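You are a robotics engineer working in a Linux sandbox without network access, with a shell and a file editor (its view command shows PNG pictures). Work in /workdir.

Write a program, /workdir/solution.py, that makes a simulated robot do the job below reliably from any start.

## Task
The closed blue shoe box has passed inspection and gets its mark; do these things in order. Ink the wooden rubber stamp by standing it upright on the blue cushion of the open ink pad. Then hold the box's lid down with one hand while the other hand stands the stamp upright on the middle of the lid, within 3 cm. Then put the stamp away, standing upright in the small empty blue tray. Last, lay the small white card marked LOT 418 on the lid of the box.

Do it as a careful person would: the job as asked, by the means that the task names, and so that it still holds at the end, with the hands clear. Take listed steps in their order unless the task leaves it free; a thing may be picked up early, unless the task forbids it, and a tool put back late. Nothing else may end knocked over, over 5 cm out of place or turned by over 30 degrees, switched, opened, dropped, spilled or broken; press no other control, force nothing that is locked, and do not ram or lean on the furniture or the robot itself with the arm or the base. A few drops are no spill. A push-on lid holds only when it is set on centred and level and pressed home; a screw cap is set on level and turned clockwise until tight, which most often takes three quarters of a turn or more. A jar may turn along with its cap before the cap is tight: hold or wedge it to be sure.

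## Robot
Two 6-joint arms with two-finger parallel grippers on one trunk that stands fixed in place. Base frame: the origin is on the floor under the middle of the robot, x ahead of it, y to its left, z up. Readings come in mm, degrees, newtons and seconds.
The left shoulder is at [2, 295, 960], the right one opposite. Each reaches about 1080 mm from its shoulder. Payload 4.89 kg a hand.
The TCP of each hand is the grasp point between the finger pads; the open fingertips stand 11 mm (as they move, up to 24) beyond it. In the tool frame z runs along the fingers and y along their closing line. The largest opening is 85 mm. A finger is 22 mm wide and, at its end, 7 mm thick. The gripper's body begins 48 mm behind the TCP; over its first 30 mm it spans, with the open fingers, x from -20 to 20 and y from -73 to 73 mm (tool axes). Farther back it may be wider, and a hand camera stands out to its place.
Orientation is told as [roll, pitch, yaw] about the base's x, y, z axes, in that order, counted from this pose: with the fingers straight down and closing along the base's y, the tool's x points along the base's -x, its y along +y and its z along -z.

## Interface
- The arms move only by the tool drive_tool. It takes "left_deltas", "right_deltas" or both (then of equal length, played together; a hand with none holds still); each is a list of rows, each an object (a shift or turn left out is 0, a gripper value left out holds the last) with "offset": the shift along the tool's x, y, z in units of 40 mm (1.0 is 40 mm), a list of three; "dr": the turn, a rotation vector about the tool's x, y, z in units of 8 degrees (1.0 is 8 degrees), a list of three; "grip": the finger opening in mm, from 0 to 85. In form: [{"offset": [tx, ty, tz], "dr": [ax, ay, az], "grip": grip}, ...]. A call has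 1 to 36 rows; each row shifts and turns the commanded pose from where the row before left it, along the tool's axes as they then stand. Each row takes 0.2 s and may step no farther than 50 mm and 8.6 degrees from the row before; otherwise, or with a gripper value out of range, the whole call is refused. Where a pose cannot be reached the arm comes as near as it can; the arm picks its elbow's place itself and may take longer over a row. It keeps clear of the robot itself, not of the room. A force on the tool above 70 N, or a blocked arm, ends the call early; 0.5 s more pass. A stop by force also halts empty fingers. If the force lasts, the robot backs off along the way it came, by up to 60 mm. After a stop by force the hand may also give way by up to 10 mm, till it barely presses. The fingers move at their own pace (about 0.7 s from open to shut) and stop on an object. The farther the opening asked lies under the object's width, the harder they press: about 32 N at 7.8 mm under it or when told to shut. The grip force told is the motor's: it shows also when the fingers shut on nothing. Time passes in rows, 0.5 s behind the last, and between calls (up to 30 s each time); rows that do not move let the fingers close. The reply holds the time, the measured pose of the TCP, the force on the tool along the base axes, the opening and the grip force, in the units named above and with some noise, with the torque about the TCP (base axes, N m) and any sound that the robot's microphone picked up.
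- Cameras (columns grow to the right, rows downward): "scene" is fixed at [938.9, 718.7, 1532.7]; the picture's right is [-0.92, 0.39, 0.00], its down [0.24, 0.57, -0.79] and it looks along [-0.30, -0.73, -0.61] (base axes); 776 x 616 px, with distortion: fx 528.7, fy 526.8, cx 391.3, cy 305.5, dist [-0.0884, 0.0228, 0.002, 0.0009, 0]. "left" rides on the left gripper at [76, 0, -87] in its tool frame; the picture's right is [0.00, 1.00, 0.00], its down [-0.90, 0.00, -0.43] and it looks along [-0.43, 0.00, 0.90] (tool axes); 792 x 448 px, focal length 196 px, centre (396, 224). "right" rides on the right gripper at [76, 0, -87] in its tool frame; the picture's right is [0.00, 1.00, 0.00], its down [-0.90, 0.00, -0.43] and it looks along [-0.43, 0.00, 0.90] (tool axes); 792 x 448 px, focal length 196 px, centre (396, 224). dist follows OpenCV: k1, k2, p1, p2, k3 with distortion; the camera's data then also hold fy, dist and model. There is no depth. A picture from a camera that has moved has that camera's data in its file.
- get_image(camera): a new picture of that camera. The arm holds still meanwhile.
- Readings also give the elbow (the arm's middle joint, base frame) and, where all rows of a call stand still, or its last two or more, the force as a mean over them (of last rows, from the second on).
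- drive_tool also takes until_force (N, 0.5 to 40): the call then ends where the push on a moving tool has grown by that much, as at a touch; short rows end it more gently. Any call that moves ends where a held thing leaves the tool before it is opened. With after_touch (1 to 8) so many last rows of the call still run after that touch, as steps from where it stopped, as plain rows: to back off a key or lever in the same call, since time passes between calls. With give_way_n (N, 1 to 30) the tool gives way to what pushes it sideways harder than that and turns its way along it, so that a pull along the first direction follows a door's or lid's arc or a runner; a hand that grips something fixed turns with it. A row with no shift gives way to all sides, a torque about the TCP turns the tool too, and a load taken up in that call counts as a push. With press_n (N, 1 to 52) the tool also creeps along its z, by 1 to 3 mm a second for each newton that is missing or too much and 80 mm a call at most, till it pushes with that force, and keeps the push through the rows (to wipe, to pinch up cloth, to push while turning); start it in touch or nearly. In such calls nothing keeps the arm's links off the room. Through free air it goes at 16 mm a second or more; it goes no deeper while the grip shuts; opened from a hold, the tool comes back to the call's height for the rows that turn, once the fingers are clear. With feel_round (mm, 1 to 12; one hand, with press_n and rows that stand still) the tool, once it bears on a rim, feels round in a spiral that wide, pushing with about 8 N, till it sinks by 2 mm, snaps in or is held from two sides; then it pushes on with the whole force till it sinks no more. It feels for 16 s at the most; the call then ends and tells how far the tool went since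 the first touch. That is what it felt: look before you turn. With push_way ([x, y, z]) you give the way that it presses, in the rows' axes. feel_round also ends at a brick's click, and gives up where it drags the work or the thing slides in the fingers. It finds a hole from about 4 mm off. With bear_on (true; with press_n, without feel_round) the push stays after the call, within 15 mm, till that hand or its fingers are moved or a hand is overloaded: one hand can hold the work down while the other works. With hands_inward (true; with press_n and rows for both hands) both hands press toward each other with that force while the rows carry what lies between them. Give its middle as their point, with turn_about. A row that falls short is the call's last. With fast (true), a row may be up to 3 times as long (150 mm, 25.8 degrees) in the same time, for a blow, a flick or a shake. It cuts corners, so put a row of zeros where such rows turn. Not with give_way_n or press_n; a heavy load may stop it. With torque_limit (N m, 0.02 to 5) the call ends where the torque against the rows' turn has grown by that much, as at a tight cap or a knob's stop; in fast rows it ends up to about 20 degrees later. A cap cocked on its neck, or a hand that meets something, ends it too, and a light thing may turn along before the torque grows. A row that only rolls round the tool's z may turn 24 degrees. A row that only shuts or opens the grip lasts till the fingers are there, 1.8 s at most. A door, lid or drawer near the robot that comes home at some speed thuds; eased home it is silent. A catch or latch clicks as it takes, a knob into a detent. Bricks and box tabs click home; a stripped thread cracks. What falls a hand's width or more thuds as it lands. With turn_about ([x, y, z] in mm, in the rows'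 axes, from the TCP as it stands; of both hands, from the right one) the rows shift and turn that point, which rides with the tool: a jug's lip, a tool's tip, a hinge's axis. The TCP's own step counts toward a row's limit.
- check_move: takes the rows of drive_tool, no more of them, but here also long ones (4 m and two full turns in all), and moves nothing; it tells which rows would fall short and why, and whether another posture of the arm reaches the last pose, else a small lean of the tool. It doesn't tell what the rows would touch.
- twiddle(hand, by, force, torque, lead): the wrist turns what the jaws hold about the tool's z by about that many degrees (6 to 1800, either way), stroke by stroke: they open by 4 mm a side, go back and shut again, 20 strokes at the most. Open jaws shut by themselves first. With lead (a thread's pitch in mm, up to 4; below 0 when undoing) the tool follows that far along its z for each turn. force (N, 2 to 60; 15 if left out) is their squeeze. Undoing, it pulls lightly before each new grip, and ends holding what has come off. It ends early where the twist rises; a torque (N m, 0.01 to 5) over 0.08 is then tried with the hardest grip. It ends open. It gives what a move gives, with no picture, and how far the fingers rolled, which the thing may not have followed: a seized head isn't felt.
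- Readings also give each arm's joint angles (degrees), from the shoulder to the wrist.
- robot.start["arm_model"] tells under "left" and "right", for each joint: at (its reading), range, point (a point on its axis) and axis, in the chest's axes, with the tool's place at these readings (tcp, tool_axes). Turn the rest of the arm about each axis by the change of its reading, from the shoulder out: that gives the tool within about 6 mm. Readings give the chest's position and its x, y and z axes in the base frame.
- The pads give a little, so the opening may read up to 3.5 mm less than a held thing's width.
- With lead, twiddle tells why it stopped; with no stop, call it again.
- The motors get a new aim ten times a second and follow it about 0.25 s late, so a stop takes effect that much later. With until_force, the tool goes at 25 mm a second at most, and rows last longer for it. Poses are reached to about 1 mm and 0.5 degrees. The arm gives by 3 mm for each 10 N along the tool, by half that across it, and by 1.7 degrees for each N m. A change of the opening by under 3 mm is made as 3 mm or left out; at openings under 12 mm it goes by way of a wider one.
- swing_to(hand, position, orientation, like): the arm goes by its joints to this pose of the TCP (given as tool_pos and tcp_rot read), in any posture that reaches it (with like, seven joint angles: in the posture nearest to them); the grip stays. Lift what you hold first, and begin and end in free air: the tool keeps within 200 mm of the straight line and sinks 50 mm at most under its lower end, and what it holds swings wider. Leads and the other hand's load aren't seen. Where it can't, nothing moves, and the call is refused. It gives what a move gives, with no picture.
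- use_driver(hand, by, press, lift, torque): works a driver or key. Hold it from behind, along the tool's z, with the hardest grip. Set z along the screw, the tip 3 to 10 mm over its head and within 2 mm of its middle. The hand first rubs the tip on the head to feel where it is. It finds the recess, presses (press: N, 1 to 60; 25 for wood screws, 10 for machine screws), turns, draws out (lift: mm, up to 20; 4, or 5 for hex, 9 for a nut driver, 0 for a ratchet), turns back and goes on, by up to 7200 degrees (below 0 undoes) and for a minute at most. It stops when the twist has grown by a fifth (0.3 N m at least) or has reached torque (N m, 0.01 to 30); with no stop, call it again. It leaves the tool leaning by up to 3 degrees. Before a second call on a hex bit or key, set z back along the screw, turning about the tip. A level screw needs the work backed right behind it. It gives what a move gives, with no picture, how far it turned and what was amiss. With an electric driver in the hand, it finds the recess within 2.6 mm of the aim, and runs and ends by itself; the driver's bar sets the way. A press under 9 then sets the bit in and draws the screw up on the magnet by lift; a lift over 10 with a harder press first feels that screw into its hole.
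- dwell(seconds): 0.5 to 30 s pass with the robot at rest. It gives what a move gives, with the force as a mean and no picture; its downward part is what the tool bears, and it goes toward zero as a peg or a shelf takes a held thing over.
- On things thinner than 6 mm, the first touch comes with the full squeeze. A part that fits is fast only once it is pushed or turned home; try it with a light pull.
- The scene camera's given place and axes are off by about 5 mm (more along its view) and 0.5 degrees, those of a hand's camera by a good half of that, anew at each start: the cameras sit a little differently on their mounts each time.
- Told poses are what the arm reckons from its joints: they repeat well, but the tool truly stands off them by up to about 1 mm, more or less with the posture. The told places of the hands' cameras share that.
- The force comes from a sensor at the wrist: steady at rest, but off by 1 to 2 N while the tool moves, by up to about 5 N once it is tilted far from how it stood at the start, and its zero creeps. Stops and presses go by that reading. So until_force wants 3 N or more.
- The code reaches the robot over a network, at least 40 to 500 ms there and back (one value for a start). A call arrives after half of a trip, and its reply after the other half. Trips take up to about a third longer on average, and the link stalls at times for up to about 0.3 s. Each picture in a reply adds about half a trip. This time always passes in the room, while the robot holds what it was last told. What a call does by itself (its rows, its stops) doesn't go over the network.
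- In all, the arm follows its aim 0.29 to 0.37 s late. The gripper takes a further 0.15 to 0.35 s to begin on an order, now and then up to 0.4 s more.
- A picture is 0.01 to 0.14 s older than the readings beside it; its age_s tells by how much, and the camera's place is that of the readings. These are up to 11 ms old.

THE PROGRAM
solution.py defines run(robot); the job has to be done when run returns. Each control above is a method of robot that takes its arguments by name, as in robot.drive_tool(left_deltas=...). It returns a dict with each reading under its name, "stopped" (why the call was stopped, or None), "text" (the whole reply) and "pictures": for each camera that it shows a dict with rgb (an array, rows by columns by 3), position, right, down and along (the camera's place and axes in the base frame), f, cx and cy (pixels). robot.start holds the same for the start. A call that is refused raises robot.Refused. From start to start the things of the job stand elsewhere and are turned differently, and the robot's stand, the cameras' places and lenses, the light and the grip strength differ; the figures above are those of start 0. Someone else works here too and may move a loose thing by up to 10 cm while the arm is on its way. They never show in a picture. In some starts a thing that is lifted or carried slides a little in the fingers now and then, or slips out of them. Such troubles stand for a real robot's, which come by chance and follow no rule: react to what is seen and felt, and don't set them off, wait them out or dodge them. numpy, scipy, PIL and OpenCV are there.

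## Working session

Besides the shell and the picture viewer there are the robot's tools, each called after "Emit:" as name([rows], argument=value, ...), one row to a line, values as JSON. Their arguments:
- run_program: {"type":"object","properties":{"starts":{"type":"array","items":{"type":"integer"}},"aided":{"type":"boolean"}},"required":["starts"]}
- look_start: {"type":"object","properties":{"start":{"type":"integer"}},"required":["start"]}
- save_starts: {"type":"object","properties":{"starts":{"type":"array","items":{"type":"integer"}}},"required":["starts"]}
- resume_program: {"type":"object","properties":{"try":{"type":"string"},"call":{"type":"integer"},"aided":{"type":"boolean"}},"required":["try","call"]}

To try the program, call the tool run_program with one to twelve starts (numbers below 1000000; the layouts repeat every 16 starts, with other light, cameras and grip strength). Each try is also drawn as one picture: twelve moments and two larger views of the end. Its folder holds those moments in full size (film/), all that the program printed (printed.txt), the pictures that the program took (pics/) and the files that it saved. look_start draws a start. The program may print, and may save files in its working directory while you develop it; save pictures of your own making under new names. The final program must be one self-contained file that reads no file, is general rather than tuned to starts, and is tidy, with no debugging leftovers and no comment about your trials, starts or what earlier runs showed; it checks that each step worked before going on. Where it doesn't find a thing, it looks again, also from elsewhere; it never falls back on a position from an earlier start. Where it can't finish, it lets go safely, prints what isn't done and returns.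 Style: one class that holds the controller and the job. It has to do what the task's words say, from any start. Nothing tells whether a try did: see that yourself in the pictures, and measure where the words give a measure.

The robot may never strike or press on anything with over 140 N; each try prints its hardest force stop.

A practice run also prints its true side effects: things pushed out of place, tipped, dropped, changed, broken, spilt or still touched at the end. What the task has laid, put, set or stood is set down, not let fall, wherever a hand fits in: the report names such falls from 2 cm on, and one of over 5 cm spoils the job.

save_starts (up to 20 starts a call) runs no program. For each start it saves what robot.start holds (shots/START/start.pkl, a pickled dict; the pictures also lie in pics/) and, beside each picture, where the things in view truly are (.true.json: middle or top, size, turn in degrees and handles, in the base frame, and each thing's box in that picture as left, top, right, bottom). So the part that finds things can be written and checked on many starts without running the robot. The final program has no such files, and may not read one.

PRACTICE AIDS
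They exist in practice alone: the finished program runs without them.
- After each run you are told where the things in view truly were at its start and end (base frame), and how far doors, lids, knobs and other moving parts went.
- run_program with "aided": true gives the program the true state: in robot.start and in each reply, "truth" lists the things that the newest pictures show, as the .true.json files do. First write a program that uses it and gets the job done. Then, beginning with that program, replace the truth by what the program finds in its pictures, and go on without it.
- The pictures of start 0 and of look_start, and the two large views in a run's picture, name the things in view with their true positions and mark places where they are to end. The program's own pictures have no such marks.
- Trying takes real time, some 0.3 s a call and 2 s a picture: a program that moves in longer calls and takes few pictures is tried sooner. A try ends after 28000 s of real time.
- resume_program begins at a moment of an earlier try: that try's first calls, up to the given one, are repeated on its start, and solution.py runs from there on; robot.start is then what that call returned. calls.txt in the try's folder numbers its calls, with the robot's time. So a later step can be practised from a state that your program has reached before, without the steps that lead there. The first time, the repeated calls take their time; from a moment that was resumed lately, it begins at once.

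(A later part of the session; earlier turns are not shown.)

```bash
cd /workdir/dev; sed -n 420,900p main.py
```

```text
        if hand:
            self.glide(hand, moved(self.pose(hand), 50 * UP), step=15)
            self.park(hand)

    def fingertip_poses(self, hand, spots, leans):
        """Tool poses with the shut fingertips on any of the spots, and their costs."""
        attitudes = [aimed(*angles) for angles in product(range(-180, 180, 15), leans, (0, 180))
                     if angles[1] or angles[2]]
        tools = np.array([moved(tool, spot - apply(tool, (-11 * np.sign(round(tool[2, 0], 3)), 0, TIP)))
                          for spot in spots for tool in attitudes])
        joints = self.solve(hand, frame(50 * UP) @ tools, 1)
        return tools, (self.strain(joints) + self.strain(self.solve(hand, tools, 1))
                       + 60.0 * np.hypot(tools[:, 0, 2], tools[:, 1, 2])
                       + 0.05 * np.abs(joints - self.joints(hand)).sum(axis=1))

    # ------------------------------------------------------------------ the card

    def lay_card(self):
        self.empty_hands()
        self.release_lid()
        for _ in range(6):
            self.survey("box", "tray", "pad")
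            self.find_card()
            if self.card_is_on_lid():
                return
            pinch = self.plan_pinch(self.things["card"])
            if pinch is None:
                self.slide_card()
            else:
                self.pinch_card("right", pinch)
                self.put_card_down("right", "box")
        raise RuntimeError("the card is not on the lid yet")

    def card_is_on_lid(self):
        corners = local(self.things["box"], apply(self.things["card"], outline(CARD, 0, 1)))
        return corners[:, 2].min() > BOX[2] - 5 and np.all(np.abs(corners[:, :2]) < np.divide(BOX[:2], 2))

    def overhang(self, card):
        """How far the card sticks out over the counter's edge, in line with its middle."""
        outward = np.abs(self.counter[:3, 0] @ card[:3, :2]) + 1e-6
        return np.min(np.divide(CARD[:2], 2) / outward) - local(self.counter, card[:3, 3])[0]

    def plan_pinch(self, card, like=None):
        """A free pose of the level right hand with its pads above and below the overhang."""
        if card[2, 3] > COUNTER + 5 or self.overhang(card) < 18:
            return None
        along = local(self.counter, card[:3, 3])[1]
        tools = np.array([self.counter @ frame((-3 - 11 * abs(np.sin(np.radians(heading))), along, 1.5))
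                          @ aimed(heading, 90, roll) @ frame(-TIP * UP)
                          for heading, roll in product(range(-10, 35, 5), (90, -90))])
        costs = (self.strain(self.solve("right", tools, -1)) + 60.0 * np.abs(tools[:, :3, 2] @ self.counter[:3, 1])
                 + 10.0 * (tools[:, 1, 0] < 0))
        if like is not None:
            costs += [10.0 * apart(like, tool)[1] for tool in tools]
        for index in self.cheapest(costs):
            tool = tools[index]
            way = [tool @ frame(-70 * UP), tool, moved(tool, 30 * UP), moved(tool, 90 * UP)]
            if self.gap("right", way, 30.0, ("counter", "other arm"), -1) > 10:
                return tool
        return None

    def plan_slide(self):
        """Hand, tool pose on the card, and the card's next stop in the counter's frame.

        A card on the counter goes toward the edge, one on the rim of the lid to its middle.
        """
        card = self.things["card"]
        now = local(self.counter, card[:3, 3]) * (1, 1, 0)
        edge_depth = np.clip(self.overhang(card) + now[0] - 34.0, 13.0, 24.0)
        spot = card[:3, 3] + 7.0 * self.counter[:3, 0] + CARD[2] * UP
        poses = {}
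        for hand in HANDS:
            tools, costs = self.fingertip_poses(hand, [spot], range(0, 45, 10))
            sights = tools[:, :3, :3] @ (TIP * UP - CAMERA)
            slants = np.degrees(np.arccos(-sights[:, 2] / np.linalg.norm(sights, axis=1)))
            poses[hand] = tools[self.cheapest(costs + 4.0 * np.maximum(0.0, np.abs(slants - 43.0) - 10.0))[:80]]
        ends = [np.array([edge_depth, now[1] + side, 0.0]) for side in sorted(range(-300, 301, 20), key=abs)]
        ends = [end for end in ends if self.plan_pinch(moved(card, self.counter[:3, :3] @ (end - now))) is not None]
        if card[2, 3] > COUNTER + 5:
            ends = [local(self.counter, self.things["box"][:3, 3])]
        ways = [[end] for end in ends] + [[np.array([now[0], end[1], 0.0]), end] for end in ends]
        rim = self.placed(card, np.column_stack([outline(CARD, 5.0), np.zeros(24)]))
        for spare, way in product((8.0, -3.0, -np.inf), ways):
            stops = [self.counter[:3, :3] @ (stop - now) for stop in (now, *way)]
            shifts = np.vstack([np.linspace(a, b, 7)[1:] for a, b in zip(stops, stops[1:])])
            swept = np.vstack([self.placed(frame(shift), rim) for shift in shifts])
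            if self.room_gap(swept, ("counter",)) < min(spare, self.room_gap(rim, ("counter",)) - 1.0):
                continue
            for rank, hand in product(range(80), HANDS):
                for tool in poses[hand][rank:rank + 1]:
                    path = [moved(tool, shift) for shift in (0 * UP, 50 * UP, *shifts[1::2], stops[-1] + 50 * UP)]
                    if self.gap(hand, path, 0.0, ("counter", "other arm")) > 10:
                        return hand, tool, way[0]
        del self.things["card"]
        raise RuntimeError("no free way for the card to the counter's edge")

    def slide_card(self):
        """Draw the card along with the shut fingertips, stage by stage and by sight."""
        hand, tool, goal = self.plan_slide()
        way = [tool, moved(tool, apply(self.counter, goal) - self.things["card"][:3, 3]), moved(tool, 50 * UP)]
        keep_off = self.sweep(hand, way + [moved(way[1], 50 * UP)], 0.0)
        self.make_way(OTHER[hand], keep_off)
        self.travel(hand, way[-1], 0.0)
        grasp = tool[:3, 3] - self.things["card"][:3, 3]
        self.touch_down(hand, tool, 6.0)
        for _ in range(5):
            if not (self.watch_card(hand, keep_off) or self.see_card(hand)):
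                break
            start, card = self.pose(hand), self.things["card"]
            shift = (apply(self.counter, goal) - card[:3, 3]) * (1, 1, 0)
            distance = np.linalg.norm(shift)
            if distance < 4.0 or np.linalg.norm(start[:3, 3] - card[:3, 3] - grasp) > 20.0:
                break
            shift *= 1.0 if distance < 36.0 else 1.0 - 18.0 / distance
            end = moved(start, shift + FINGER_LAG * level(shift))
            self.press(hand, 5.0, [start] * 3 + self.straight(start, end, 9.0) + [end])
            self.things["card"] = moved(card, shift)
        self.glide(hand, moved(self.pose(hand), 50 * UP), step=15)

    def pinch_card(self, hand, tool):
        """Take the overhanging card by its faces while the other hand watches, and lift it."""
        watcher, inward = OTHER[hand], self.counter[:3, 0]
        lifts = [8.0 * UP, 14.0 * inward + 24.0 * UP, 35.0 * inward + 85.0 * UP]
        way = [tool @ frame(-70 * UP), tool, moved(tool, lifts[-1]), moved(tool, 200 * UP)]
        keep_off = self.sweep(hand, way, 30.0, -1)
        self.park(watcher)
        self.travel(hand, way[0], 30.0, flip=-1)
        if not self.watch_card(hand, keep_off):
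            raise RuntimeError("the card is not seen at the edge")
        card, tool = self.things["card"], self.plan_pinch(self.things["card"], tool)
        if tool is None or apart(tool, way[1])[0] > 25 or apart(tool, way[1])[1] > 12:
            raise RuntimeError("the card has moved")
        self.glide(hand, tool @ frame(-70 * UP))
        self.glide(hand, tool @ frame(-45 * UP))
        self.feel(hand, tool @ frame(8 * UP))
        tool = moved(self.pose(hand) @ frame(-3 * UP), (tool[2, 3] - self.pose(hand)[2, 3]) * UP)
        self.glide(hand, tool)
        if not self.watch_card(hand, keep_off) or apart(card, self.things["card"])[0] > 8:
            self.glide(hand, tool @ frame(-70 * UP))
            raise RuntimeError("the card is not between the fingers")
        self.set_fingers(hand, 0)
        self.load[hand] = "card", np.linalg.inv(self.pose(hand)) @ self.things.pop("card")
        for lift in lifts:
            self.glide(hand, moved(tool, lift), step=12)
        if not self.sees_held_card(hand, watcher):
            for lift in (*lifts[1::-1], 0 * UP):
                self.glide(hand, moved(tool, lift), step=12)
            self.load[hand] = None
            self.set_fingers(hand, 30.0)
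            self.glide(hand, tool @ frame(-70 * UP))
            raise RuntimeError("the card did not come along")

    def sees_held_card(self, hand, watcher):
        """Look for the card in the fingers, and note how it sits there."""
        expected = self.pose(hand) @ self.load[hand][1]
        for _ in chain([watcher], self.viewpoints([watcher], expected[:3, 3], (20, 55))):
            view = self.snap(watcher)
            _, card = self.match_card(view, expected, 24.0, 0.7)
            if card is not None and card[:3, 2] @ (view.place - card[:3, 3]) > 100:
                self.load[hand] = "card", np.linalg.inv(self.pose(hand)) @ card
                return True
        return False

    def put_card_down(self, hand, target):
        """Rest the card's far edge on the target, then lower its near edge and slip out."""
        in_hand = self.load[hand][1]
        if self.pose(OTHER[hand])[0, 3] > 450:
            self.park(OTHER[hand])
        for _ in range(3):
            self.survey("box")
            station = self.things.get(target)
            tool, slipped = self.plan_laying(hand, in_hand, target)
            self.travel(hand, moved(tool, 18 * UP), flip=-1)
            if self.unmoved(hand, target, station, 15.0):
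                break
        else:
            raise RuntimeError(f"the {target} does not stay where it was seen")
        self.feel(hand, tool)
        card = self.pose(hand) @ in_hand
        self.load[hand] = None
        self.set_fingers(hand, 12.0)
        path = self.straight(self.pose(hand), slipped, 5.0, 2.0)
        self.follow(hand, path, np.linspace(15.0, 36.0, len(path)))
        back = -level(slipped[:3, 2])
        self.glide(hand, moved(slipped, 45.0 * back), step=8)
        self.glide(hand, moved(slipped, 75.0 * back + 60.0 * UP), step=15)
        self.things["card"] = turned("z", yaw_of(card), (*card[:2, 3], COUNTER + STANDING_HEIGHT[target]))

    def plan_laying(self, hand, in_hand, target):
        """Tool poses with the card's far edge on the target, and with the lower fingertip on it."""
        ground = COUNTER + STANDING_HEIGHT[target]
        spots = self.free_spots(80.0) if target == "counter" else [(self.things[target], 0.0)]
        roll = 90.0 * np.sign(self.pose(hand)[:3, 1] @ aimed(0, 90, 90)[:3, 1])
        plans = []
        for (spot, cost), heading, dip in product(spots, range(-20, 65, 10), (26, 29, 32, 36)):
            attitude = aimed(heading, 90 - dip, roll)
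            corners = apply(attitude @ in_hand, outline(CARD, 0, 1))
            tool = moved(attitude, np.append(spot[:2, 3] - corners[:, :2].mean(axis=0),
                                             ground + 2.0 - corners[:, 2].min()))
            steep = aimed(heading, 45, roll)
            tip = apply(tool, TIP * UP) - 16.0 * aimed(heading, 90, roll)[:3, 2]
            tip[2] = ground + 4.0
            slipped = moved(steep, tip - apply(steep, (0, -25.0 * np.sign(steep[2, 1]), TIP - 2)))
            strain = self.strain(self.solve(hand, np.array([tool, slipped]), -1)).sum()
            plans.append((cost + strain + 3.0 * dip + 0.2 * abs(heading), tool, slipped))
        for index in self.cheapest(np.array([plan[0] for plan in plans])):
            _, tool, slipped = plans[index]
            if min(self.gap(hand, [tool], 12.0, ("other arm", "load"), -1),
                   self.gap(hand, [moved(slipped, 2 * UP)], 36.0, ("other arm", "load"), -1)) > 3:
                return tool, slipped
        raise RuntimeError(f"no way to lay the card on the {target}")

    # ------------------------------------------------------------------ finding things

    def survey(self, *names):
        """Make sure that these things are known, looking from further places until they are."""
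        def missing():
            return [name for name in names if name not in self.things]

        for camera in (*HANDS, "scene"):
            if self.counter is None:
                self.counter = self.find_edge(self.snap(camera))
        if self.counter is None:
            raise RuntimeError("the counter's edge is not seen")
        for camera in HANDS if missing() and self.things else ():
            self.look(camera)
            if not missing():
                return
        for place, slant in self.search_places(missing()):
            for hand in self.viewpoints(self.free_hands(place), place, slant, 430.0, 1):
                self.look(hand)
            if not missing():
                return
        if missing():
            raise RuntimeError("not found: " + ", ".join(missing()))

    def search_places(self, names):
        """Places to look at: the middle of the counter, hints of the scene camera, then all along."""
        if not names:
            return
        yield apply(self.counter, (200, 100, 0)), (0, 25)
        scene = self.snap("scene")
        for name in names:
            hint = None if name in self.things else self.search(scene, name)
            if hint is not None:
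                yield hint[:3, 3], (0, 25)
        for slant, depth, along in product(((0, 25), (25, 45)), (150, 350), (-250, 300, 0, -500)):
            yield apply(self.counter, (depth, along, 0)), slant

    def free_hands(self, place):
        """The hands that may be moved for a look, the nearer one first."""
        hands = HANDS if place[1] > -100 else HANDS[::-1]
        return [hand for hand in hands if hand != self.holder and not self.load[hand]]

    def viewpoints(self, hands, place, slant, distance=330.0, count=4, keep_off=None):
        """Bring a hand camera to different places with a free view of a place; yields the hand."""
        attitudes = np.array([aimed(*angles) for angles
                              in product(range(-180, 180, 15), range(0, 70, 10), (0, 180))])
        rays = attitudes[:, :3, :3] @ FREE_RAY
        slants = np.degrees(np.arccos(-rays[:, 2]))
        tools = attitudes.copy()
        tools[:, :3, 3] = place - distance * rays - attitudes[:, :3, :3] @ CAMERA
        for hand in hands:
            joints = self.solve(hand, tools, 1)
            costs = (self.strain(joints) + 0.1 * np.abs(joints - self.joints(hand)).sum(axis=1)
                     + 40.0 * np.abs(tools[:, :3, 1] @ self.counter[:3, 0])
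                     + 0.5 * np.abs(slants - np.mean(slant)) + 20.0 * (tools[:, 2, 0] < 0) * (hand == "left"))
            costs[(slants < slant[0]) | (slants > slant[1])] = np.inf
            used = []
            for index in self.cheapest(costs):
                tool, ray = tools[index], rays[index]
                if len(used) == count:
                    break
                if any(ray @ earlier > np.cos(np.radians(22)) for earlier in used):
                    continue
                sight = np.column_stack([place - np.linspace(70, distance, 8)[:, None] * ray, np.full(8, 15.0)])
                if self.gap(hand, [tool], 85.0) < 25 or min(
                        self.room_gap(sight, ("counter",)),
                        self.ball_gap(sight, frame(), self.current_balls(OTHER[hand]))) < 0:
                    continue
                if keep_off is not None and self.ball_gap(
                        self.balls(hand, tool, joints[index], 85.0), frame(), keep_off) < ARM_GAP + 25:
                    continue
                used.append(ray)
                if self.flip(hand) < 0:
                    self.park(hand)
                path = self.route(hand, tool, 1)
                if path is not None:
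                    self.follow(hand, path)
                    yield hand

    def look(self, hand):
        """Take a picture and bring all that it shows up to date; returns the names of those."""
        view = self.snap(hand)
        held = [load[0] for load in self.load.values() if load]
        return [name for name in LOOKS if name not in held and self.track(view, name)]

    def track(self, view, name):
        """Find a thing where it was, else near by, else anywhere; forget it if its place is empty."""
        known = self.things.get(name)
        if known is None:
            pose = self.search(view, name)
        elif name == "detector" or np.linalg.norm(known[:3, 3] - view.place) > 650:
            return False
        else:
            fit = self.fit(view, name, known, pull=1.0)
            pose = fit.pose if fit.seen > 0.25 and fit.match > GOOD_MATCH else self.search(view, name, known)
            if pose is None and fit.seen > 0.5 and fit.match > FAIR_MATCH:
                pose = fit.pose
            elif pose is None and fit.seen > 0.5 and fit.match < 0.5:
                del self.things[name]
                pose = self.search(view, name)
        if pose is not None:
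            self.update(view, name, pose)
        return pose is not None

    def update(self, view, name, pose):
        """Take in a sighting. Of a station that stands still, close and steep views count most."""
        if name != "stamp" and name in self.things and self.displacement(name, pose) < 25:
            sights = view.place - apply(pose, LOOKS[name][1][0])
            trust = 200.0 * sights[:, 2].min() / np.sum(sights ** 2, axis=1).max()
            pose = between(self.things[name], pose, np.clip(trust, 0.0, 0.7))
        self.things[name] = pose
        if name == "pad":
            sides = [pose @ frame((0, side * PAD_LID[1], 0)) for side in (-1, 1)]
            shades = [self.sample(view, view.light, apply(side, outline((60, 30), 8.0))).mean() for side in sides]
            self.pad_lid = self.pad_lid + np.nan_to_num(shades[0] - shades[1]) * pose[:3, 1]

    def unmoved(self, hand, name, pose, slack):
        """Look whether a station is still where it was."""
        if name == "counter":
            return True
        self.look(hand)
        return name in self.things and self.displacement(name, pose) < slack

    def confirm(self, hand, name, slack):
        """Give the attempt up unless a thing is seen where it was."""
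        pose = self.things[name]
        if name not in self.look(hand):
            self.things.pop(name, None)
        if name not in self.things or self.displacement(name, pose) > slack:
            raise RuntimeError(f"the {name} is not where it was seen")

    def displacement(self, name, pose):
        """How far a thing now is from an earlier pose, counting a turn by its outline."""
        points = np.vstack(LOOKS[name][1])
        return np.linalg.norm(apply(pose, points) - apply(self.things[name], points), axis=1).mean()

    def search(self, view, name, near=None):
        """Fit a thing to each patch of its colour in a picture; the best good pose, or None."""
        colour, parts = LOOKS[name]
        middle = np.vstack(parts).mean(axis=0)
        patches = (view.colours[colour] > 0.5) & ~self.claimed(view, name)
        count, _, stats, centres = cv2.connectedComponentsWithStats(
            cv2.morphologyEx(patches.astype(np.uint8), cv2.MORPH_OPEN, np.ones((3, 3))))
        rests = STAMP_RESTS if name == "stamp" else [frame()]
        heights = sorted(STANDING_HEIGHT.values()) if name == "stamp" else [0.0]
        fits = []
        for index, rest, height in product(range(1, count), rests, heights):
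            centre = apply(rest, middle)
            place = self.on_plane(view, centres[index], COUNTER + height + centre[2])
            depth, along, _ = local(self.counter, place)
            if not (-30 < depth < 560 and abs(along) < 900):
                continue
            if near is not None and np.linalg.norm(place[:2] - near[:2, 3]) > 150:
                continue
            if name == "stamp" and self.ground(place) != COUNTER + height:
                continue
            guesses = [turned("z", yaw, place) @ moved(rest, -centre)
                       for yaw in range(0, 180 if rest[2, 2] > 0.9 else 360, 30)]
            area = sum(cv2.contourArea(cv2.convexHull(np.float32(self.project(view, apply(guesses[0], part)))))
                       for part in parts)
            if 0.25 < stats[index, cv2.CC_STAT_AREA] / max(area, 1.0) < 4.0:
                rough = [self.fit(view, name, guess, effort=25) for guess in guesses]
                fits += [self.fit(view, name, fit.pose) for fit in sorted(rough, key=lambda f: -f.match)[:2]]
        fits = [fit for fit in fits if fit.match > GOOD_MATCH and fit.seen > (0.85 if name == "stamp" else 0.55)]
        return max(fits, key=lambda fit: fit.match + 0.04 * fit.pose[2, 2]).pose if fits else None

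    def claimed(self, view, name):
        """The pixels that belong to the larger blue things."""
        mask = np.zeros(view.depth.shape, np.uint8)
        for other in {"tray": ("box",), "pad": ("box", "tray")}.get(name, ()):
            if other in self.things:
                self.draw(mask, view.matrix, other, self.things[other])
        return cv2.dilate(mask, np.ones((7, 7))) > 0

    def fit(self, view, name, guess, pull=0.0, effort=160):
        """Shift and turn a thing on its ground until its silhouette covers its colour best.

        pull holds it to the guess in directions that the picture leaves open. The result tells
        the pose, how well the silhouette matches and what share of it is in sight.
        """
        colour, parts = LOOKS[name]
        points = np.vstack(parts)
        middle, radius = apply(guess, points.mean(axis=0)), np.ptp(points, axis=0).max() / 2.0
        pixels = self.project(view, apply(guess, points))
        size = np.array(view.depth.shape[::-1])
        within = np.all((pixels >= 0) & (pixels < size), axis=1)
        if within.mean() < 0.2:
            return SimpleNamespace(pose=guess, match=0.0, seen=0.0)
        span = np.ptp(np.clip(pixels, 0, size), axis=0).max()
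        low = np.maximum(pixels.min(axis=0) - 0.4 * span, 0)
        high = np.minimum(pixels.max(axis=0) + 0.4 * span, size)
        zoom = 180.0 / (high - low).max()
        crop = np.array([[zoom, 0, -zoom * low[0]], [0, zoom, -zoom * low[1]], [0, 0, 1]])
        extent = tuple(int(value) + 1 for value in zoom * (high - low))
        matrix = crop @ view.matrix

        def cut(image):
            return cv2.warpAffine(image.astype(np.float32), crop[:2], extent, borderMode=cv2.BORDER_REPLICATE)

        distance = np.linalg.norm(apply(guess, points) - view.place, axis=1).max()
        coloured = cut(view.colours[colour])
        visible = 1.0 - cut((view.arms < distance) | (view.stamp & (name != "stamp")))
        if name in ("stamp", "pad"):
            visible = np.maximum(visible, coloured)
        if name != "box":
            visible *= 1.0 - cut((view.box < distance - 2.0 * radius) | self.claimed(view, name))
        evidence = (2.0 * coloured - 1.0) * visible

        def pose_at(values):
            angle = values[2] / radius
            cos, sin = np.cos(angle), np.sin(angle)
            turn = np.array([[cos, -sin, 0], [sin, cos, 0], [0, 0, 1]])
            return frame(middle - turn @ middle + (values[0], values[1], 0), turn) @ guess

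        def silhouette(values):
            return self.draw(np.zeros(extent[::-1], np.uint8), matrix, name, pose_at(values))

        area = max(1.0, silhouette(np.zeros(3)).sum())

        def cost(values):
            return (-cv2.sumElems(evidence * silhouette(values))[0] / area
                    + 0.03 * pull * np.linalg.norm(values) / radius)

        best = minimize(cost, np.zeros(3), method="Nelder-Mead", options={
            "initial_simplex": np.vstack([np.zeros(3), 0.2 * radius * np.eye(3)]),
            "maxfev": effort, "xatol": 0.2, "fatol": 1e-3}).x
        inside = silhouette(best)
        around = cv2.dilate(inside, np.ones((15, 15))) - inside
        shown = (visible * inside).sum()
        match = (coloured * visible * inside).sum() / (shown + (coloured * visible * around).sum() + 1.0)
        return SimpleNamespace(pose=pose_at(best), match=match, seen=within.mean() * shown / max(1, inside.sum()))

    @staticmethod
    def draw(mask, matrix, name, pose):
        for part in LOOKS[name][1]:
            rays = apply(pose, part) @ matrix[:, :3].T + matrix[:, 3]
            rays = rays[rays[:, 2] > 15.0]
            if len(rays) > 2:
                cv2.fillConvexPoly(mask, cv2.convexHull(np.int32(16 * rays[:, :2] / rays[:, 2:])), 1, shift=4)
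        return mask

    def find_edge(self, view, near=None):
        """The counter's front edge: the long step from the dark floor or front to the light top."""
        if near is None:
            base, depths, yaws, half = frame((650, 0, COUNTER)), np.arange(-200, 200.0), np.arange(-10, 10.1, 0.5), 450
        else:
            base, depths, yaws, half = moved(self.counter, near * self.counter[:3, 1]), np.arange(-14, 14, 0.5), [0], 200
        gap = 5.0 if near is None else 3.0
        grid = np.array(list(product(depths, np.linspace(-half, half, 61), [0.0]))).reshape(len(depths), -1, 3)
        best = 0.2, None
        for yaw in yaws:
            line = base @ turned("z", yaw)
            inner, outer = (self.sample(view, view.light, apply(moved(line, sign * gap * line[:3, 0]), grid))
                            for sign in (1, -1))
            steps = np.clip(inner - outer, 0, 1.5)
            scores = np.nansum(steps, axis=1) / np.maximum(np.isfinite(steps).sum(axis=1), 20)
            if scores.max() > best[0]:
                peak = np.maximum(scores - 0.75 * scores.max(), 0) * (np.abs(depths - depths[scores.argmax()]) < 2 * gap)
                best = scores.max(), line @ frame((peak @ depths / peak.sum(), -(near or 0.0), 0))
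        return best[1]

    def find_card(self):
        """Find the card, looking from a slant that keeps the counter's glare off it."""
        known = "card" in self.things
        if any(self.see_card(hand) for hand in HANDS) and known:
            return
        if "card" not in self.things:
            hint = self.search_card(self.snap("scene"))
            if hint is not None:
```

```bash
cd /workdir/dev; sed -n 900,1412p main.py
```

```text
            if hint is not None:
                self.things["card"] = hint
        places = [apply(self.counter, (depth, along, 0)) for depth, along in product((80, 280), (50, 300, -200))]
        for place in [self.things["card"][:3, 3]] if "card" in self.things else places:
            if any(self.see_card(hand) for hand in self.viewpoints(self.free_hands(place), place, CARD_SLANT)):
                return
        self.things.pop("card", None)
        raise RuntimeError("the card is not seen")

    def watch_card(self, hand, keep_off):
        """See the card at a hand's fingers with the other hand's camera, from wherever that takes."""
        watcher, place = [OTHER[hand]], self.things["card"][:3, 3]
        places = (self.viewpoints(watcher, place, CARD_SLANT, distance, 2, keep_off) for distance in (330.0, 410.0))
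        return any(self.see_card(camera) for camera in chain(watcher, *places))

    def see_card(self, hand):
        """Bring the card and the counter's edge beside it up to date; True if seen from close by."""
        view = self.snap(hand)
        card = self.search_card(view)
        if card is None:
            return False
        self.things["card"] = card
        if np.linalg.norm(card[:3, 3] - view.place) > 480:
            return False
        depth, along, height = local(self.counter, card[:3, 3])
        edge = self.find_edge(view, along)
        if edge is not None:
            self.counter = edge
        return edge is not None or depth > 70 or height > 5

    def search_card(self, view):
        """The best match for the card on the counter or the lid; near its last place, even half hidden."""
        searches = [(self.counter @ frame((230, 50, 0)), 480.0, 0.95)]
        if "box" in self.things:
            searches.append((self.things["box"] @ frame(BOX[2] * UP), 170.0, 0.95))
        if "card" in self.things:
            searches += [(self.things["card"], 110.0, 0.75), (self.things["card"], 24.0, 0.5)]
        for _, card in sorted((self.match_card(view, *search) for search in searches), key=lambda match: -match[0]):
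            if card is not None and local(self.counter, card[:3, 3])[0] > -10 and (
                    abs(self.ground(card[:3, 3]) - card[2, 3]) < 2):
                return card
        return None

    def match_card(self, view, plane, reach, share):
        """Score and pose of the place within reach on a plane that looks most like the card.

        share is how much of the card has to be in sight for a full score.
        """
        step = 2.0
        grid, patch = lattice(reach + 80.0, step), lattice(76.0, step)
        flat = self.sample(view, view.white, apply(plane, grid))
        known, detail = np.isfinite(flat).astype(np.float32), self.detail(flat)
        paper = np.nan_to_num(self.sample(view, view.colours["paper"], apply(plane, grid))).astype(np.float32)
        fine = lattice(76.0, 0.5)
        face = np.full(fine.shape[:2], -0.25)
        for middle, size, shade in CARD_PRINT:
            face[np.all(np.abs(fine[..., :2] - middle) <= np.divide(size, 2), axis=-1)] = shade
        pattern = self.detail(cv2.GaussianBlur(face, (0, 0), 3.0)[::4, ::4])
        used = np.all(np.abs(patch[..., :2]) < np.divide(CARD[:2], 2) + 8.0, axis=-1)
        inner = np.all(np.abs(patch[..., :2]) < np.divide(CARD[:2], 2) - 3.0, axis=-1)
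        zones = np.where(inner, 1 + np.digitize(patch[..., 1], (10.0, 21.0)), 0)[used]
        half = len(patch) // 2
        likely = cv2.blur(paper, (25, 25))[half:-half, half:-half] >= share - 0.5
        guesses = []
        for yaw in range(0, 360, 6):
            spin = cv2.getRotationMatrix2D((half, half), -yaw, 1.0)
            scores = likely * cv2.matchTemplate(detail, cv2.warpAffine(pattern * used, spin, used.shape), cv2.TM_CCORR)
            row, column = np.unravel_index(scores.argmax(), scores.shape)
            guesses.append((scores[row, column], np.array([*grid[row + half, column + half, :2], yaw])))

        def pick(layer, values, points):
            places = apply(turned("z", values[2], (*values[:2], 0)), points)
            return map_coordinates(layer, places.T[1::-1] / step + len(grid) // 2, order=1)

        def likeness(values):
            """The mean of the correlations of the outline, the frame and the two lines of words."""
            seen, weight = (pick(layer, values, patch[used]) for layer in (detail, known))
            common, power, energy, whole = (np.bincount(zones, terms) for terms in (
                seen * pattern[used], seen ** 2, weight * pattern[used] ** 2, pattern[used] ** 2))
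            scores = common / np.sqrt(energy * np.maximum(power, 0.2 * energy) + 1e-6)
            return scores @ (energy / whole) / max(np.sum(energy / whole), 4.0 * share)

        best = CARD_MATCH, None
        for _, guess in sorted(guesses, key=lambda guess: -guess[0])[:6]:
            values = minimize(lambda values: -likeness(values), guess, method="Nelder-Mead", options={
                "initial_simplex": guess + np.vstack([np.zeros(3), 2.0 * np.eye(3)]), "xatol": 0.1, "fatol": 1e-3}).x
            white, shown = (pick(layer, values, patch[inner]).mean() for layer in (paper, known))
            if likeness(values) > best[0] and white > 0.7 * shown > 0.15:
                best = likeness(values), plane @ turned("z", values[2], (*values[:2], 0))
        return best

    @staticmethod
    def detail(image):
        """The edges and thin lines of a picture, all about equally strong; 0 where it is NaN."""
        known, image = np.isfinite(image).astype(np.float32), np.nan_to_num(image).astype(np.float32)
        sharp, soft = (cv2.GaussianBlur(image, (0, 0), sigma) / (cv2.GaussianBlur(known, (0, 0), sigma) + 1e-6)
                       for sigma in (0.7, 2.0))
        return known * np.tanh((sharp - soft) / 0.03)

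    # ------------------------------------------------------------------ pictures

    def snap(self, camera):
        """A new picture, with maps of the colours and of what is known to stand in the way."""
        picture = self.note(self.robot.get_image(camera=camera))["pictures"][camera]
        lens = np.array([[picture["f"], 0, picture["cx"] - 0.5],
                         [0, picture.get("fy", picture["f"]), picture["cy"] - 0.5], [0, 0, 1.0]])
        rgb = np.asarray(picture["rgb"])
        if "dist" in picture:
            rgb = cv2.undistort(rgb, lens, np.asarray(picture["dist"], float))
        rgb = cv2.GaussianBlur(rgb.astype(np.float32), (0, 0), 0.6)
        top = rgb.max(axis=2)
        grey = (rgb.min(axis=2) > 0.7 * top) & (top > 70) & (top < 240)
        usual = 100.0
        if grey.sum() > 2000:
            rgb *= np.median(rgb[grey].mean(axis=1, keepdims=True) / rgb[grey], axis=0)
            usual = np.median(top[grey])
        red, green, blue = np.moveaxis(rgb, 2, 0)

        def above(value, threshold, softness):
            return np.clip(0.5 + (value - threshold) / (2.0 * softness), 0.0, 1.0)

        greenness = (green - np.maximum(red, blue)) / (green + 8.0)
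        redness = (red - green) / (red + 8.0)
        colours = {
            "blue": above((blue - np.maximum(red, green)) / (blue + 8.0), 0.25, 0.08),
            "paper": above(rgb.min(axis=2) / (top + 1.0), 0.68, 0.05) * above(top / usual, 0.78, 0.06),
            "green": above(greenness, 0.12, 0.04) * above(-greenness, -0.36, 0.04),
            "wood": (above((red - blue) / (red + 12.0), 0.25, 0.06) * above(-redness, -0.48, 0.04)
                     * above((red - green) / (np.abs(red - blue) + 4.0), 0.3, 0.06))}
        place = np.asarray(picture["position"], float)
        matrix = lens @ np.array([picture["right"], picture["down"], picture["along"]])
        view = SimpleNamespace(place=place, matrix=np.column_stack([matrix, -matrix @ place]), colours=colours,
                               light=np.log(red + 10.0), white=np.log(rgb.min(axis=2) + 40.0),
                               stamp=cv2.dilate((colours["wood"] > 0.5).astype(np.uint8), np.ones((5, 5))) > 0)
        view.arms, view.box = self.blockers(view, top.shape, 14.0 if camera == "scene" else 3.0)
        view.depth = np.minimum(view.arms, view.box + 28.0)
        return view

    def blockers(self, view, shape, slack):
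        """Per pixel, the distance to the arms with their load, and that to the box."""
        rows, columns = np.mgrid[1:shape[0]:3, 1:shape[1]:3]
        rays = np.stack([columns, rows, np.ones_like(rows)], axis=-1) @ np.linalg.inv(view.matrix[:, :3]).T
        rays /= np.linalg.norm(rays, axis=-1, keepdims=True)
        arms = np.full(rows.shape, np.inf)
        for *centre, radius in np.vstack([self.current_balls(hand) for hand in HANDS]):
            offset = centre - view.place
            distance = np.linalg.norm(offset)
            if distance > radius + slack + 15.0 and radius > 1.0:
                hit = rays @ offset > np.sqrt(distance ** 2 - (radius + slack) ** 2)
                arms[hit] = np.minimum(arms[hit], distance - radius)
        depth = np.full(rows.shape, np.inf)
        if "box" in self.things:
            box = self.things["box"] @ frame(BOX[2] / 2.0 * UP)
            origin, ways = local(box, view.place), rays @ box[:3, :3] + 1e-9
            ends = [(sign * np.divide(BOX, 2) - origin) / ways for sign in (-1, 1)]
            enter, leave = np.minimum(*ends).max(axis=-1), np.maximum(*ends).min(axis=-1)
            depth = np.where((enter < leave) & (enter > 0), enter, np.inf)
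        return [cv2.resize(layer, shape[::-1], interpolation=cv2.INTER_NEAREST) for layer in (arms, depth)]

    @staticmethod
    def project(view, points):
        rays = points @ view.matrix[:, :3].T + view.matrix[:, 3]
        return np.where(rays[..., 2:] > 15.0, rays[..., :2] / np.maximum(rays[..., 2:], 15.0), -1e4)

    @staticmethod
    def on_plane(view, pixel, height):
        ray = np.linalg.solve(view.matrix[:, :3], (*pixel, 1.0))
        return view.place + ray * (height - view.place[2]) / min(ray[2], -1e-6)

    def sample(self, view, image, points):
        """A picture's values at points in space; NaN where they are hidden or out of it."""
        pixels = np.moveaxis(self.project(view, points)[..., ::-1], -1, 0)
        values = map_coordinates(image, pixels, order=1, cval=np.nan)
        free = map_coordinates(view.depth, pixels, order=0) > np.linalg.norm(points - view.place, axis=-1)
        return np.where(free, values, np.nan)

    # ------------------------------------------------------------------ the room

    def obstacles(self):
        """Name, middle pose and size of the blocks that stand for what must not be hit."""
        def block(name, pose, size, offset=(0.0, 0.0)):
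            return name, pose @ frame((*offset, size[2] / 2.0)), size

        blocks = [block("counter", moved(self.counter, -COUNTER * UP), (700, 3000, COUNTER), (350, 0)),
                  block("back", self.counter, (200, 3000, 290), (625, 0))]
        sizes = {"box": BOX, "tray": TRAY, "pad": (*PAD_LID[:2], CUSHION[2]), "stamp": (62, 34, 78)}
        blocks += [block(name, self.things[name], size) for name, size in sizes.items() if name in self.things]
        if "pad" in self.things:
            pad = self.things["pad"]
            blocks += [block("pad", pad, PAD_LID, (0, side * PAD_LID[1])) for side in (-1, 1)
                       if side * pad[:3, 1] @ self.pad_lid > -0.7]
        if "detector" in self.things:
            plate = frame(self.things["detector"][:3, 3], self.counter[:3, :3])
            blocks.append(block("detector", plate, (PLATE[0] + 120, PLATE[1] + 30, PLATE[2] + 8), (-45, 0)))
            blocks.append(block("detector", plate, (50, PLATE[1] + 10, 112)))
        else:
            blocks.append(block("detector", self.counter, (400, 500, 112), (200, 690)))
        return blocks

    def ground(self, place):
        """The height of whatever one would stand something on at a place."""
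        for name, size in (("box", BOX), ("pad", CUSHION), ("tray", TRAY)):
            if name in self.things and np.all(np.abs(local(self.things[name], place)[:2]) < np.divide(size[:2], 2)):
                return COUNTER + STANDING_HEIGHT[name]
        return COUNTER

    def free_spots(self, radius):
        """Bare places on the counter between the arms, with a cost for each."""
        spots = [self.counter @ frame((depth, along, 0))
                 for depth, along in product(range(90, 300, 40), range(-120, 330, 40))]
        room = [min(self.room_gap(np.array([[*spot[:2, 3], COUNTER, 0.0]]), ("counter", "stamp")),
                    apart(spot, self.things["card"])[0] - 60.0 if "card" in self.things else np.inf)
                for spot in spots]
        costs = [3.0 * max(0.0, radius + 30.0 - gap) + 0.2 * np.hypot(spot[0, 3] - 700.0, spot[1, 3])
                 for spot, gap in zip(spots, room)]
        return sorted(zip(spots, costs), key=lambda pair: pair[1])[:5]

    def room_gap(self, balls, ignore=()):
        """The least distance from balls (x, y, z, radius) to the obstacles."""
        least = np.inf
        for name, pose, size in self.obstacles():
            if name not in ignore:
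                beyond = np.abs(local(pose, balls[:, :3])) - np.divide(size, 2)
                distances = np.linalg.norm(np.maximum(beyond, 0), axis=1) + np.minimum(beyond.max(axis=1), 0)
                least = min(least, (distances - balls[:, 3]).min())
        return least

    def ball_gap(self, balls, pose, others):
        others = self.placed(pose, others)
        return (cdist(balls[:, :3], others[:, :3]) - balls[:, 3:] - others[:, 3]).min()

    def gap(self, hand, poses, opening, ignore=(), flip=1):
        """The least clearance of an arm and its load at these tool poses; -inf if out of reach."""
        joints = self.solve(hand, np.array(poses), flip)
        if not np.isfinite(joints).all():
            return -np.inf
        balls = np.vstack([self.balls(hand, pose, q, opening, "load" not in ignore and "stamp" not in ignore)
                           for pose, q in zip(poses, joints)])
        least = self.room_gap(balls, ignore)
        if "other arm" not in ignore:
            least = min(least, self.ball_gap(balls, frame(), self.current_balls(OTHER[hand])) - ARM_GAP)
        return least

    # ------------------------------------------------------------------ the arms' geometry

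    def read_arm_model(self):
        """Link lengths and joint ranges of the left arm; the right one is its mirror image."""
        model = self.robot.start["arm_model"]["left"]
        base, shoulder, _, elbow, wrist_1, wrist_2, wrist_3 = np.array(model["point"])
        across = np.array(model["axis"][1])
        centre = wrist_2 + (wrist_3 - wrist_2) @ model["axis"][5] * np.array(model["axis"][5])
        self.base = base + self.robot.start["chest position"]
        self.upper_arm = np.linalg.norm(np.cross(elbow - shoulder, across))
        self.forearm = np.linalg.norm(np.cross(wrist_1 - elbow, across))
        self.shoulder_offset, self.wrist_offset = (base - shoulder) @ across, (base - wrist_2) @ across
        self.wrist_length, self.tool_length = np.linalg.norm([centre - wrist_2, centre - model["tcp"]], axis=1)
        self.ranges = np.delete(model["range"], 2, axis=0)

    @staticmethod
    def mirrored(hand, poses):
        mirror = np.diag([1.0, SIDE[hand], 1.0, 1.0])
        return mirror @ poses @ mirror

    def solve(self, hand, poses, flip):
        """Joint angles for tool poses, elbow up, wrist flipped (-1) or not (1); NaN out of reach."""
        def dot(one, two):
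            return np.sum(one * two, axis=-1, keepdims=True)

        poses = self.mirrored(hand, poses)
        tool_x, tool_z = poses[..., :3, 0], poses[..., :3, 2]
        centre = poses[..., :3, 3] - self.tool_length * tool_z - self.base
        x, y = centre[..., :1], centre[..., 1:2]
        with np.errstate(invalid="ignore", divide="ignore"):
            heading = np.arctan2(y, x) + np.arcsin(self.wrist_offset / np.hypot(x, y))
            ahead = np.concatenate([np.cos(heading), np.sin(heading), 0 * heading], axis=-1)
            across = np.cross(UP, ahead)
            bend = flip * np.arccos(-dot(tool_z, across))
            pitch = np.arctan2(flip * dot(tool_z, ahead), -flip * dot(tool_z, UP))
            link = np.cos(pitch) * ahead + np.sin(pitch) * UP
            out, rise = (dot(centre - self.wrist_length * link, way) for way in (ahead, UP))
            elbow = np.arccos((out ** 2 + rise ** 2 - self.upper_arm ** 2 - self.forearm ** 2)
                              / (2.0 * self.upper_arm * self.forearm))
        shoulder = np.arctan2(out, rise) - np.arctan2(self.forearm * np.sin(elbow),
                                                      self.upper_arm + self.forearm * np.cos(elbow))
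        roll = np.arctan2(dot(tool_x, np.cross(tool_z, link)), -dot(tool_x, link))
        joints = np.degrees(np.concatenate([-heading, shoulder, elbow, pitch + shoulder + elbow, bend, roll], axis=-1))
        joints[..., 3] = (joints[..., 3] - self.ranges[3, 0]) % 360.0 + self.ranges[3, 0]
        allowed = np.all((joints > self.ranges[:, 0] + 1.0) & (joints < self.ranges[:, 1] - 1.0), axis=-1)
        return np.where(allowed[..., None], joints, np.nan)

    def links(self, hand, joints):
        """The tool pose at these joint angles, and balls that wrap the arm up to the flange."""
        turn, shoulder, elbow, wrist, bend, roll = np.radians(joints)
        ahead, across = np.array([[np.cos(turn), -np.sin(turn), 0], [np.sin(turn), np.cos(turn), 0]])
        pitch = wrist - shoulder - elbow
        middle = self.base + self.upper_arm * (np.sin(shoulder) * ahead + np.cos(shoulder) * UP)
        wrist_1 = middle + self.forearm * (np.sin(shoulder + elbow) * ahead + np.cos(shoulder + elbow) * UP)
        wrist_2 = wrist_1 - self.wrist_offset * across
        link = np.cos(pitch) * ahead + np.sin(pitch) * UP
        centre = wrist_2 + self.wrist_length * link
        tool_z = np.sin(bend) * (np.sin(pitch) * ahead - np.cos(pitch) * UP) - np.cos(bend) * across
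        tool_x = np.sin(roll) * np.cross(tool_z, link) - np.cos(roll) * link
        pose = frame(centre + self.tool_length * tool_z, np.column_stack([tool_x, np.cross(tool_z, tool_x), tool_z]))
        inward = self.shoulder_offset * across
        tubes = ((self.base - inward, middle - inward, 58, 7), (middle - 1.2 * inward, middle, 62, 3),
                 (middle - 7 * across, wrist_1 - 7 * across, 44, 9), (wrist_1 + 22 * across, wrist_2, 43, 4),
                 (wrist_2 - 25 * link, centre, 43, 4), (centre - 25 * tool_z, centre + 40 * tool_z, 43, 3))
        balls = np.vstack([np.linspace((*start, radius), (*end, radius), count) for start, end, radius, count in tubes])
        return self.mirrored(hand, pose), balls * (1.0, SIDE[hand], 1.0, 1.0)

    def hand_balls(self, pose, opening):
        """Balls that wrap the gripper and its camera."""
        tip, half = TIP - 13.0 * (opening / 85.0) ** 2, opening / 2.0
        finger = np.array([(6, half + 3, tip - 5, 5.5), (5, half + 5, tip - 15, 7.5), (5, half + 8, tip - 27, 9),
                           (8, half + 20, tip - 39, 12), (10, 0.65 * half + 19, -38 - 0.1 * half, 12),
                           (10, 0.3 * half + 16, -57, 13), (6, 42 + 0.55 * half, -43 - 0.3 * half, 12),
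                           (6, 52 + 0.2 * half, -65 - 0.5 * half, 13)])
        body = [(0, 0, -42, 16), (0, -22, -78, 28), (0, 22, -78, 28), (0, 0, -115, 42), (0, 0, -155, 42),
                (82, -10, -98, 20), (82, 10, -98, 20), (55, 0, -116, 14), (-44, -10, -98, 27), (-44, 10, -98, 27)]
        return self.placed(pose, np.vstack([finger * (x, y, 1, 1) for x, y in product((1, -1), (1, -1))] + [body]))

    def balls(self, hand, pose, joints, opening, loaded=True):
        parts = [self.hand_balls(pose, opening), self.links(hand, joints)[1]]
        if loaded and self.load[hand]:
            name, in_hand = self.load[hand]
            parts.append(self.placed(pose @ in_hand, STAMP_BALLS if name == "stamp" else CARD_BALLS))
        return np.vstack(parts)

    def sweep(self, hand, poses, opening, flip=1):
        """The balls of an arm at all those tool poses that it reaches."""
        return np.vstack([self.balls(hand, pose, joints, opening) for pose, joints
                          in zip(poses, self.solve(hand, np.array(poses), flip)) if np.isfinite(joints).all()])

    def current_balls(self, hand):
        return self.balls(hand, self.pose(hand), self.joints(hand), self.opening(hand))

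    @staticmethod
    def placed(pose, balls):
        return np.column_stack([apply(pose, balls[:, :3]), balls[:, 3]])

    def strain(self, joints):
        """A cost that grows toward a stretched elbow, a singular wrist and the joints' ends."""
        spare = np.minimum(joints - self.ranges[:, 0], self.ranges[:, 1] - joints).min(axis=-1)
        elbow, bend = joints[..., 2], np.abs(np.abs(joints[..., 4]) - 90.0)
        cost = np.maximum(0.0, 40.0 - elbow) + np.maximum(0.0, bend - 35.0) + 2.0 * np.maximum(0.0, 10.0 - spare)
        cost = cost + MARGINAL * ((elbow < 16.0) | (bend > 66.0) | (spare < 5.0))
        return np.where((elbow > 8.0) & (bend < 75.0), cost, np.inf)

    @staticmethod
    def cheapest(costs):
        """The indices of the finite costs, in rising order."""
        order = np.argsort(costs)
        return order[np.isfinite(costs[order])]

    # ------------------------------------------------------------------ readings

    def note(self, reply):
        self.readings.update(reply)
        return reply

    def pose(self, hand):
        turn = Rotation.from_euler("xyz", self.readings[f"{hand}_tcp_rot"], degrees=True)
        return frame(self.readings[f"{hand}_tool_pos"], turn.as_matrix() @ FINGERS_DOWN)

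    def joints(self, hand):
        return np.delete(self.readings[f"{hand}_joint angles"], 2)

    def flip(self, hand):
        return 1 if self.joints(hand)[4] > 0 else -1

    def opening(self, hand):
        return self.readings[f"{hand}_opening"]

    def force(self, hand):
        return np.array(self.readings[f"{hand}_wrist_force"])

    def holds(self, hand, name):
        """Whether a hand has this load; one that has left the fingers is forgotten."""
        if self.load[hand] and self.load[hand][0] == "stamp" and self.opening(hand) < 8.0:
            self.load[hand] = None
        return bool(self.load[hand]) and self.load[hand][0] == name

    # ------------------------------------------------------------------ moves

    def park(self, hand, flip=1):
        """Bring a hand to its own side, high above the floor in front of the counter."""
        rest = {1: moved(aimed(0, 0, 0), (440, 300 * SIDE[hand], 1210)),
                -1: moved(aimed(0, 70, 90), (540, 280 * SIDE[hand], 1180))}
        if self.flip(hand) == flip == 1 and abs(self.joints(hand)[5]) > 90:
            rest[1] = moved(aimed(0, 20, 180) @ turned("z", np.sign(self.joints(hand)[5]) * SIDE[hand] * 50),
                            (500, 300 * SIDE[hand], 1210))
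        if apart(self.pose(hand), rest[self.flip(hand)])[0] > 20:
            self.travel(hand, rest[self.flip(hand)], flip=self.flip(hand))
        if self.flip(hand) != flip:
            goal = rest[flip]
            self.note(self.robot.swing_to(
                hand=hand, position=goal[:3, 3].tolist(), like=np.insert(self.solve(hand, goal, flip), 2, 0).tolist(),
                orientation=Rotation.from_matrix(goal[:3, :3] @ FINGERS_DOWN).as_euler("xyz", degrees=True).tolist()))

    def make_way(self, hand, keep_off):
        """Park a hand unless it is well clear of where the other arm is about to work."""
        if self.ball_gap(self.current_balls(hand), frame(), keep_off) < ARM_GAP + 25:
            self.park(hand)

    def travel(self, hand, goal, opening=None, flip=1):
        """Go to a pose by a free way."""
        if self.flip(hand) != flip:
            self.park(hand, flip)
        if opening is not None and abs(opening - self.opening(hand)) > 4:
            self.set_fingers(hand, opening)
        path = self.route(hand, goal, flip)
        if path is None:
            raise RuntimeError(f"no free way for the {hand} hand")
        self.follow(hand, path)

    def route(self, hand, goal, flip):
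        """The lowest free path to a pose: direct, or up, across and down. None if there is none."""
        start, opening = self.pose(hand), self.opening(hand)
        step = 22.0 if self.load[hand] else 40.0
        ends = [self.gap(hand, [pose], opening, flip=flip) for pose in (start, goal)]
        if not np.isfinite(ends[1]):
            return None
        need = min(MARGIN, *ends) - 2.0
        level = max(start[2, 3], goal[2, 3])
        tops = [-np.inf] + [level + lift for lift in (0, 25, 60, 110, 170, 240)]
        for inward, top in product((0.0, 100.0, 200.0), tops):
            over = [self.raised(hand, pose, max(0.0, top - pose[2, 3]), inward, flip) for pose in (start, goal)]
            for across in (self.straight(*over, step), self.swept(hand, *over, step, flip)):
                if across is None:
                    continue
                path = self.straight(start, over[0], step) + across + self.straight(over[1], goal, step)
                joints = self.solve(hand, np.array([start] + path), flip)
                if np.abs(np.diff(joints, axis=0)).max(initial=0.0) < 25.0 and (
                        not path or self.gap(hand, path, opening, flip=flip) > need):
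                    return path
        return None

    def raised(self, hand, pose, lift, inward=0.0, flip=1):
        """A pose lifted, and drawn toward the arm's base as far as that takes."""
        home = (self.base * (1.0, SIDE[hand], 1.0) - pose[:3, 3]) * (1, 1, 0)
        for pull in np.arange(inward, 300.0, 5.0):
            higher = moved(pose, lift * UP + pull * home / np.linalg.norm(home))
            if lift == pull == 0 or self.solve(hand, higher, flip)[2] > 12.0:
                return higher
        return pose

    @staticmethod
    def shares(rows):
        """Shares of a way for rows that start and end softly, at most 1 / rows apart."""
        count = int(np.ceil(1.3 * rows)) + (rows > 0.3)
        speeds = np.minimum(1.0, np.minimum(np.arange(count) + 1, count - np.arange(count)) / (0.2 * count + 1))
        return np.cumsum(speeds) / speeds.sum()

    def straight(self, start, end, step, turn=7.0):
        distance, angle = apart(start, end)
        if distance < 0.05 and angle < 0.05:
            return []
        return [between(start, end, share) for share in self.shares(max(distance / step, angle / turn))]

    def swept(self, hand, start, end, step, flip):
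        """The path along which all joints turn evenly."""
        first, last = self.solve(hand, np.array([start, end]), flip)
        if not np.isfinite(first + last).all():
            return None
        probes = [self.links(hand, joints)[0] for joints in np.linspace(first, last, 9)]
        distance, angle = 8 * np.max([apart(*pair) for pair in zip(probes, probes[1:])], axis=0)
        return [self.links(hand, first + share * (last - first))[0]
                for share in self.shares(max(distance / step, angle / 7.0, 1.0))]

    def glide(self, hand, goal, step=20.0):
        self.follow(hand, self.straight(self.pose(hand), goal, step))

    def feel(self, hand, goal, force=3.0):
        """Creep toward a pose; True if something was touched on the way."""
        return self.follow(hand, self.straight(self.pose(hand), goal, 4.0), until_force=force)

    def touch_down(self, hand, tool, slack):
        """Lower the tool until it bears on something, which must be within slack of the pose."""
        self.glide(hand, moved(tool, (slack + 4.0) * UP), step=12)
        touched = self.feel(hand, moved(tool, -slack * UP))
        if not touched or self.pose(hand)[2, 3] > tool[2, 3] + slack:
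            self.glide(hand, self.raised(hand, tool, 40.0), step=12)
            raise RuntimeError(f"the {hand} hand met no support at the expected height")

    def press(self, hand, force, path, **options):
        """Follow a path while pushing straight down."""
        self.follow(hand, path, press_n=force, push_way=(-self.pose(hand)[2, :3]).tolist(), **options)

    def set_fingers(self, hand, opening):
        self.note(self.robot.drive_tool(**{f"{hand}_deltas": [{"grip": float(opening)}, {}]}))

    def follow(self, hand, path, openings=None, **options):
        """Drive through tool poses; True if a touch ended the move, as until_force asks."""
        for first in range(0, len(path), 36):
            rows, before = [], self.pose(hand)
            for index, pose in enumerate(path[first:first + 36], first):
                change, before = np.linalg.inv(before) @ pose, pose
                rows.append({"offset": (change[:3, 3] / 40.0).tolist(),
                             "dr": (Rotation.from_matrix(change[:3, :3]).as_rotvec(degrees=True) / 8.0).tolist()})
                if openings is not None:
                    rows[-1]["grip"] = float(openings[index])
            stopped = self.note(self.robot.drive_tool(**{f"{hand}_deltas": rows}, **options))["stopped"]
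            if stopped and "as much as was asked" in stopped:
                return True
            if stopped and "left the tool" in stopped:
                self.load[hand] = None
            if stopped:
                raise RuntimeError(stopped)
        return False


def run(robot):
    StampJob(robot).run()
```

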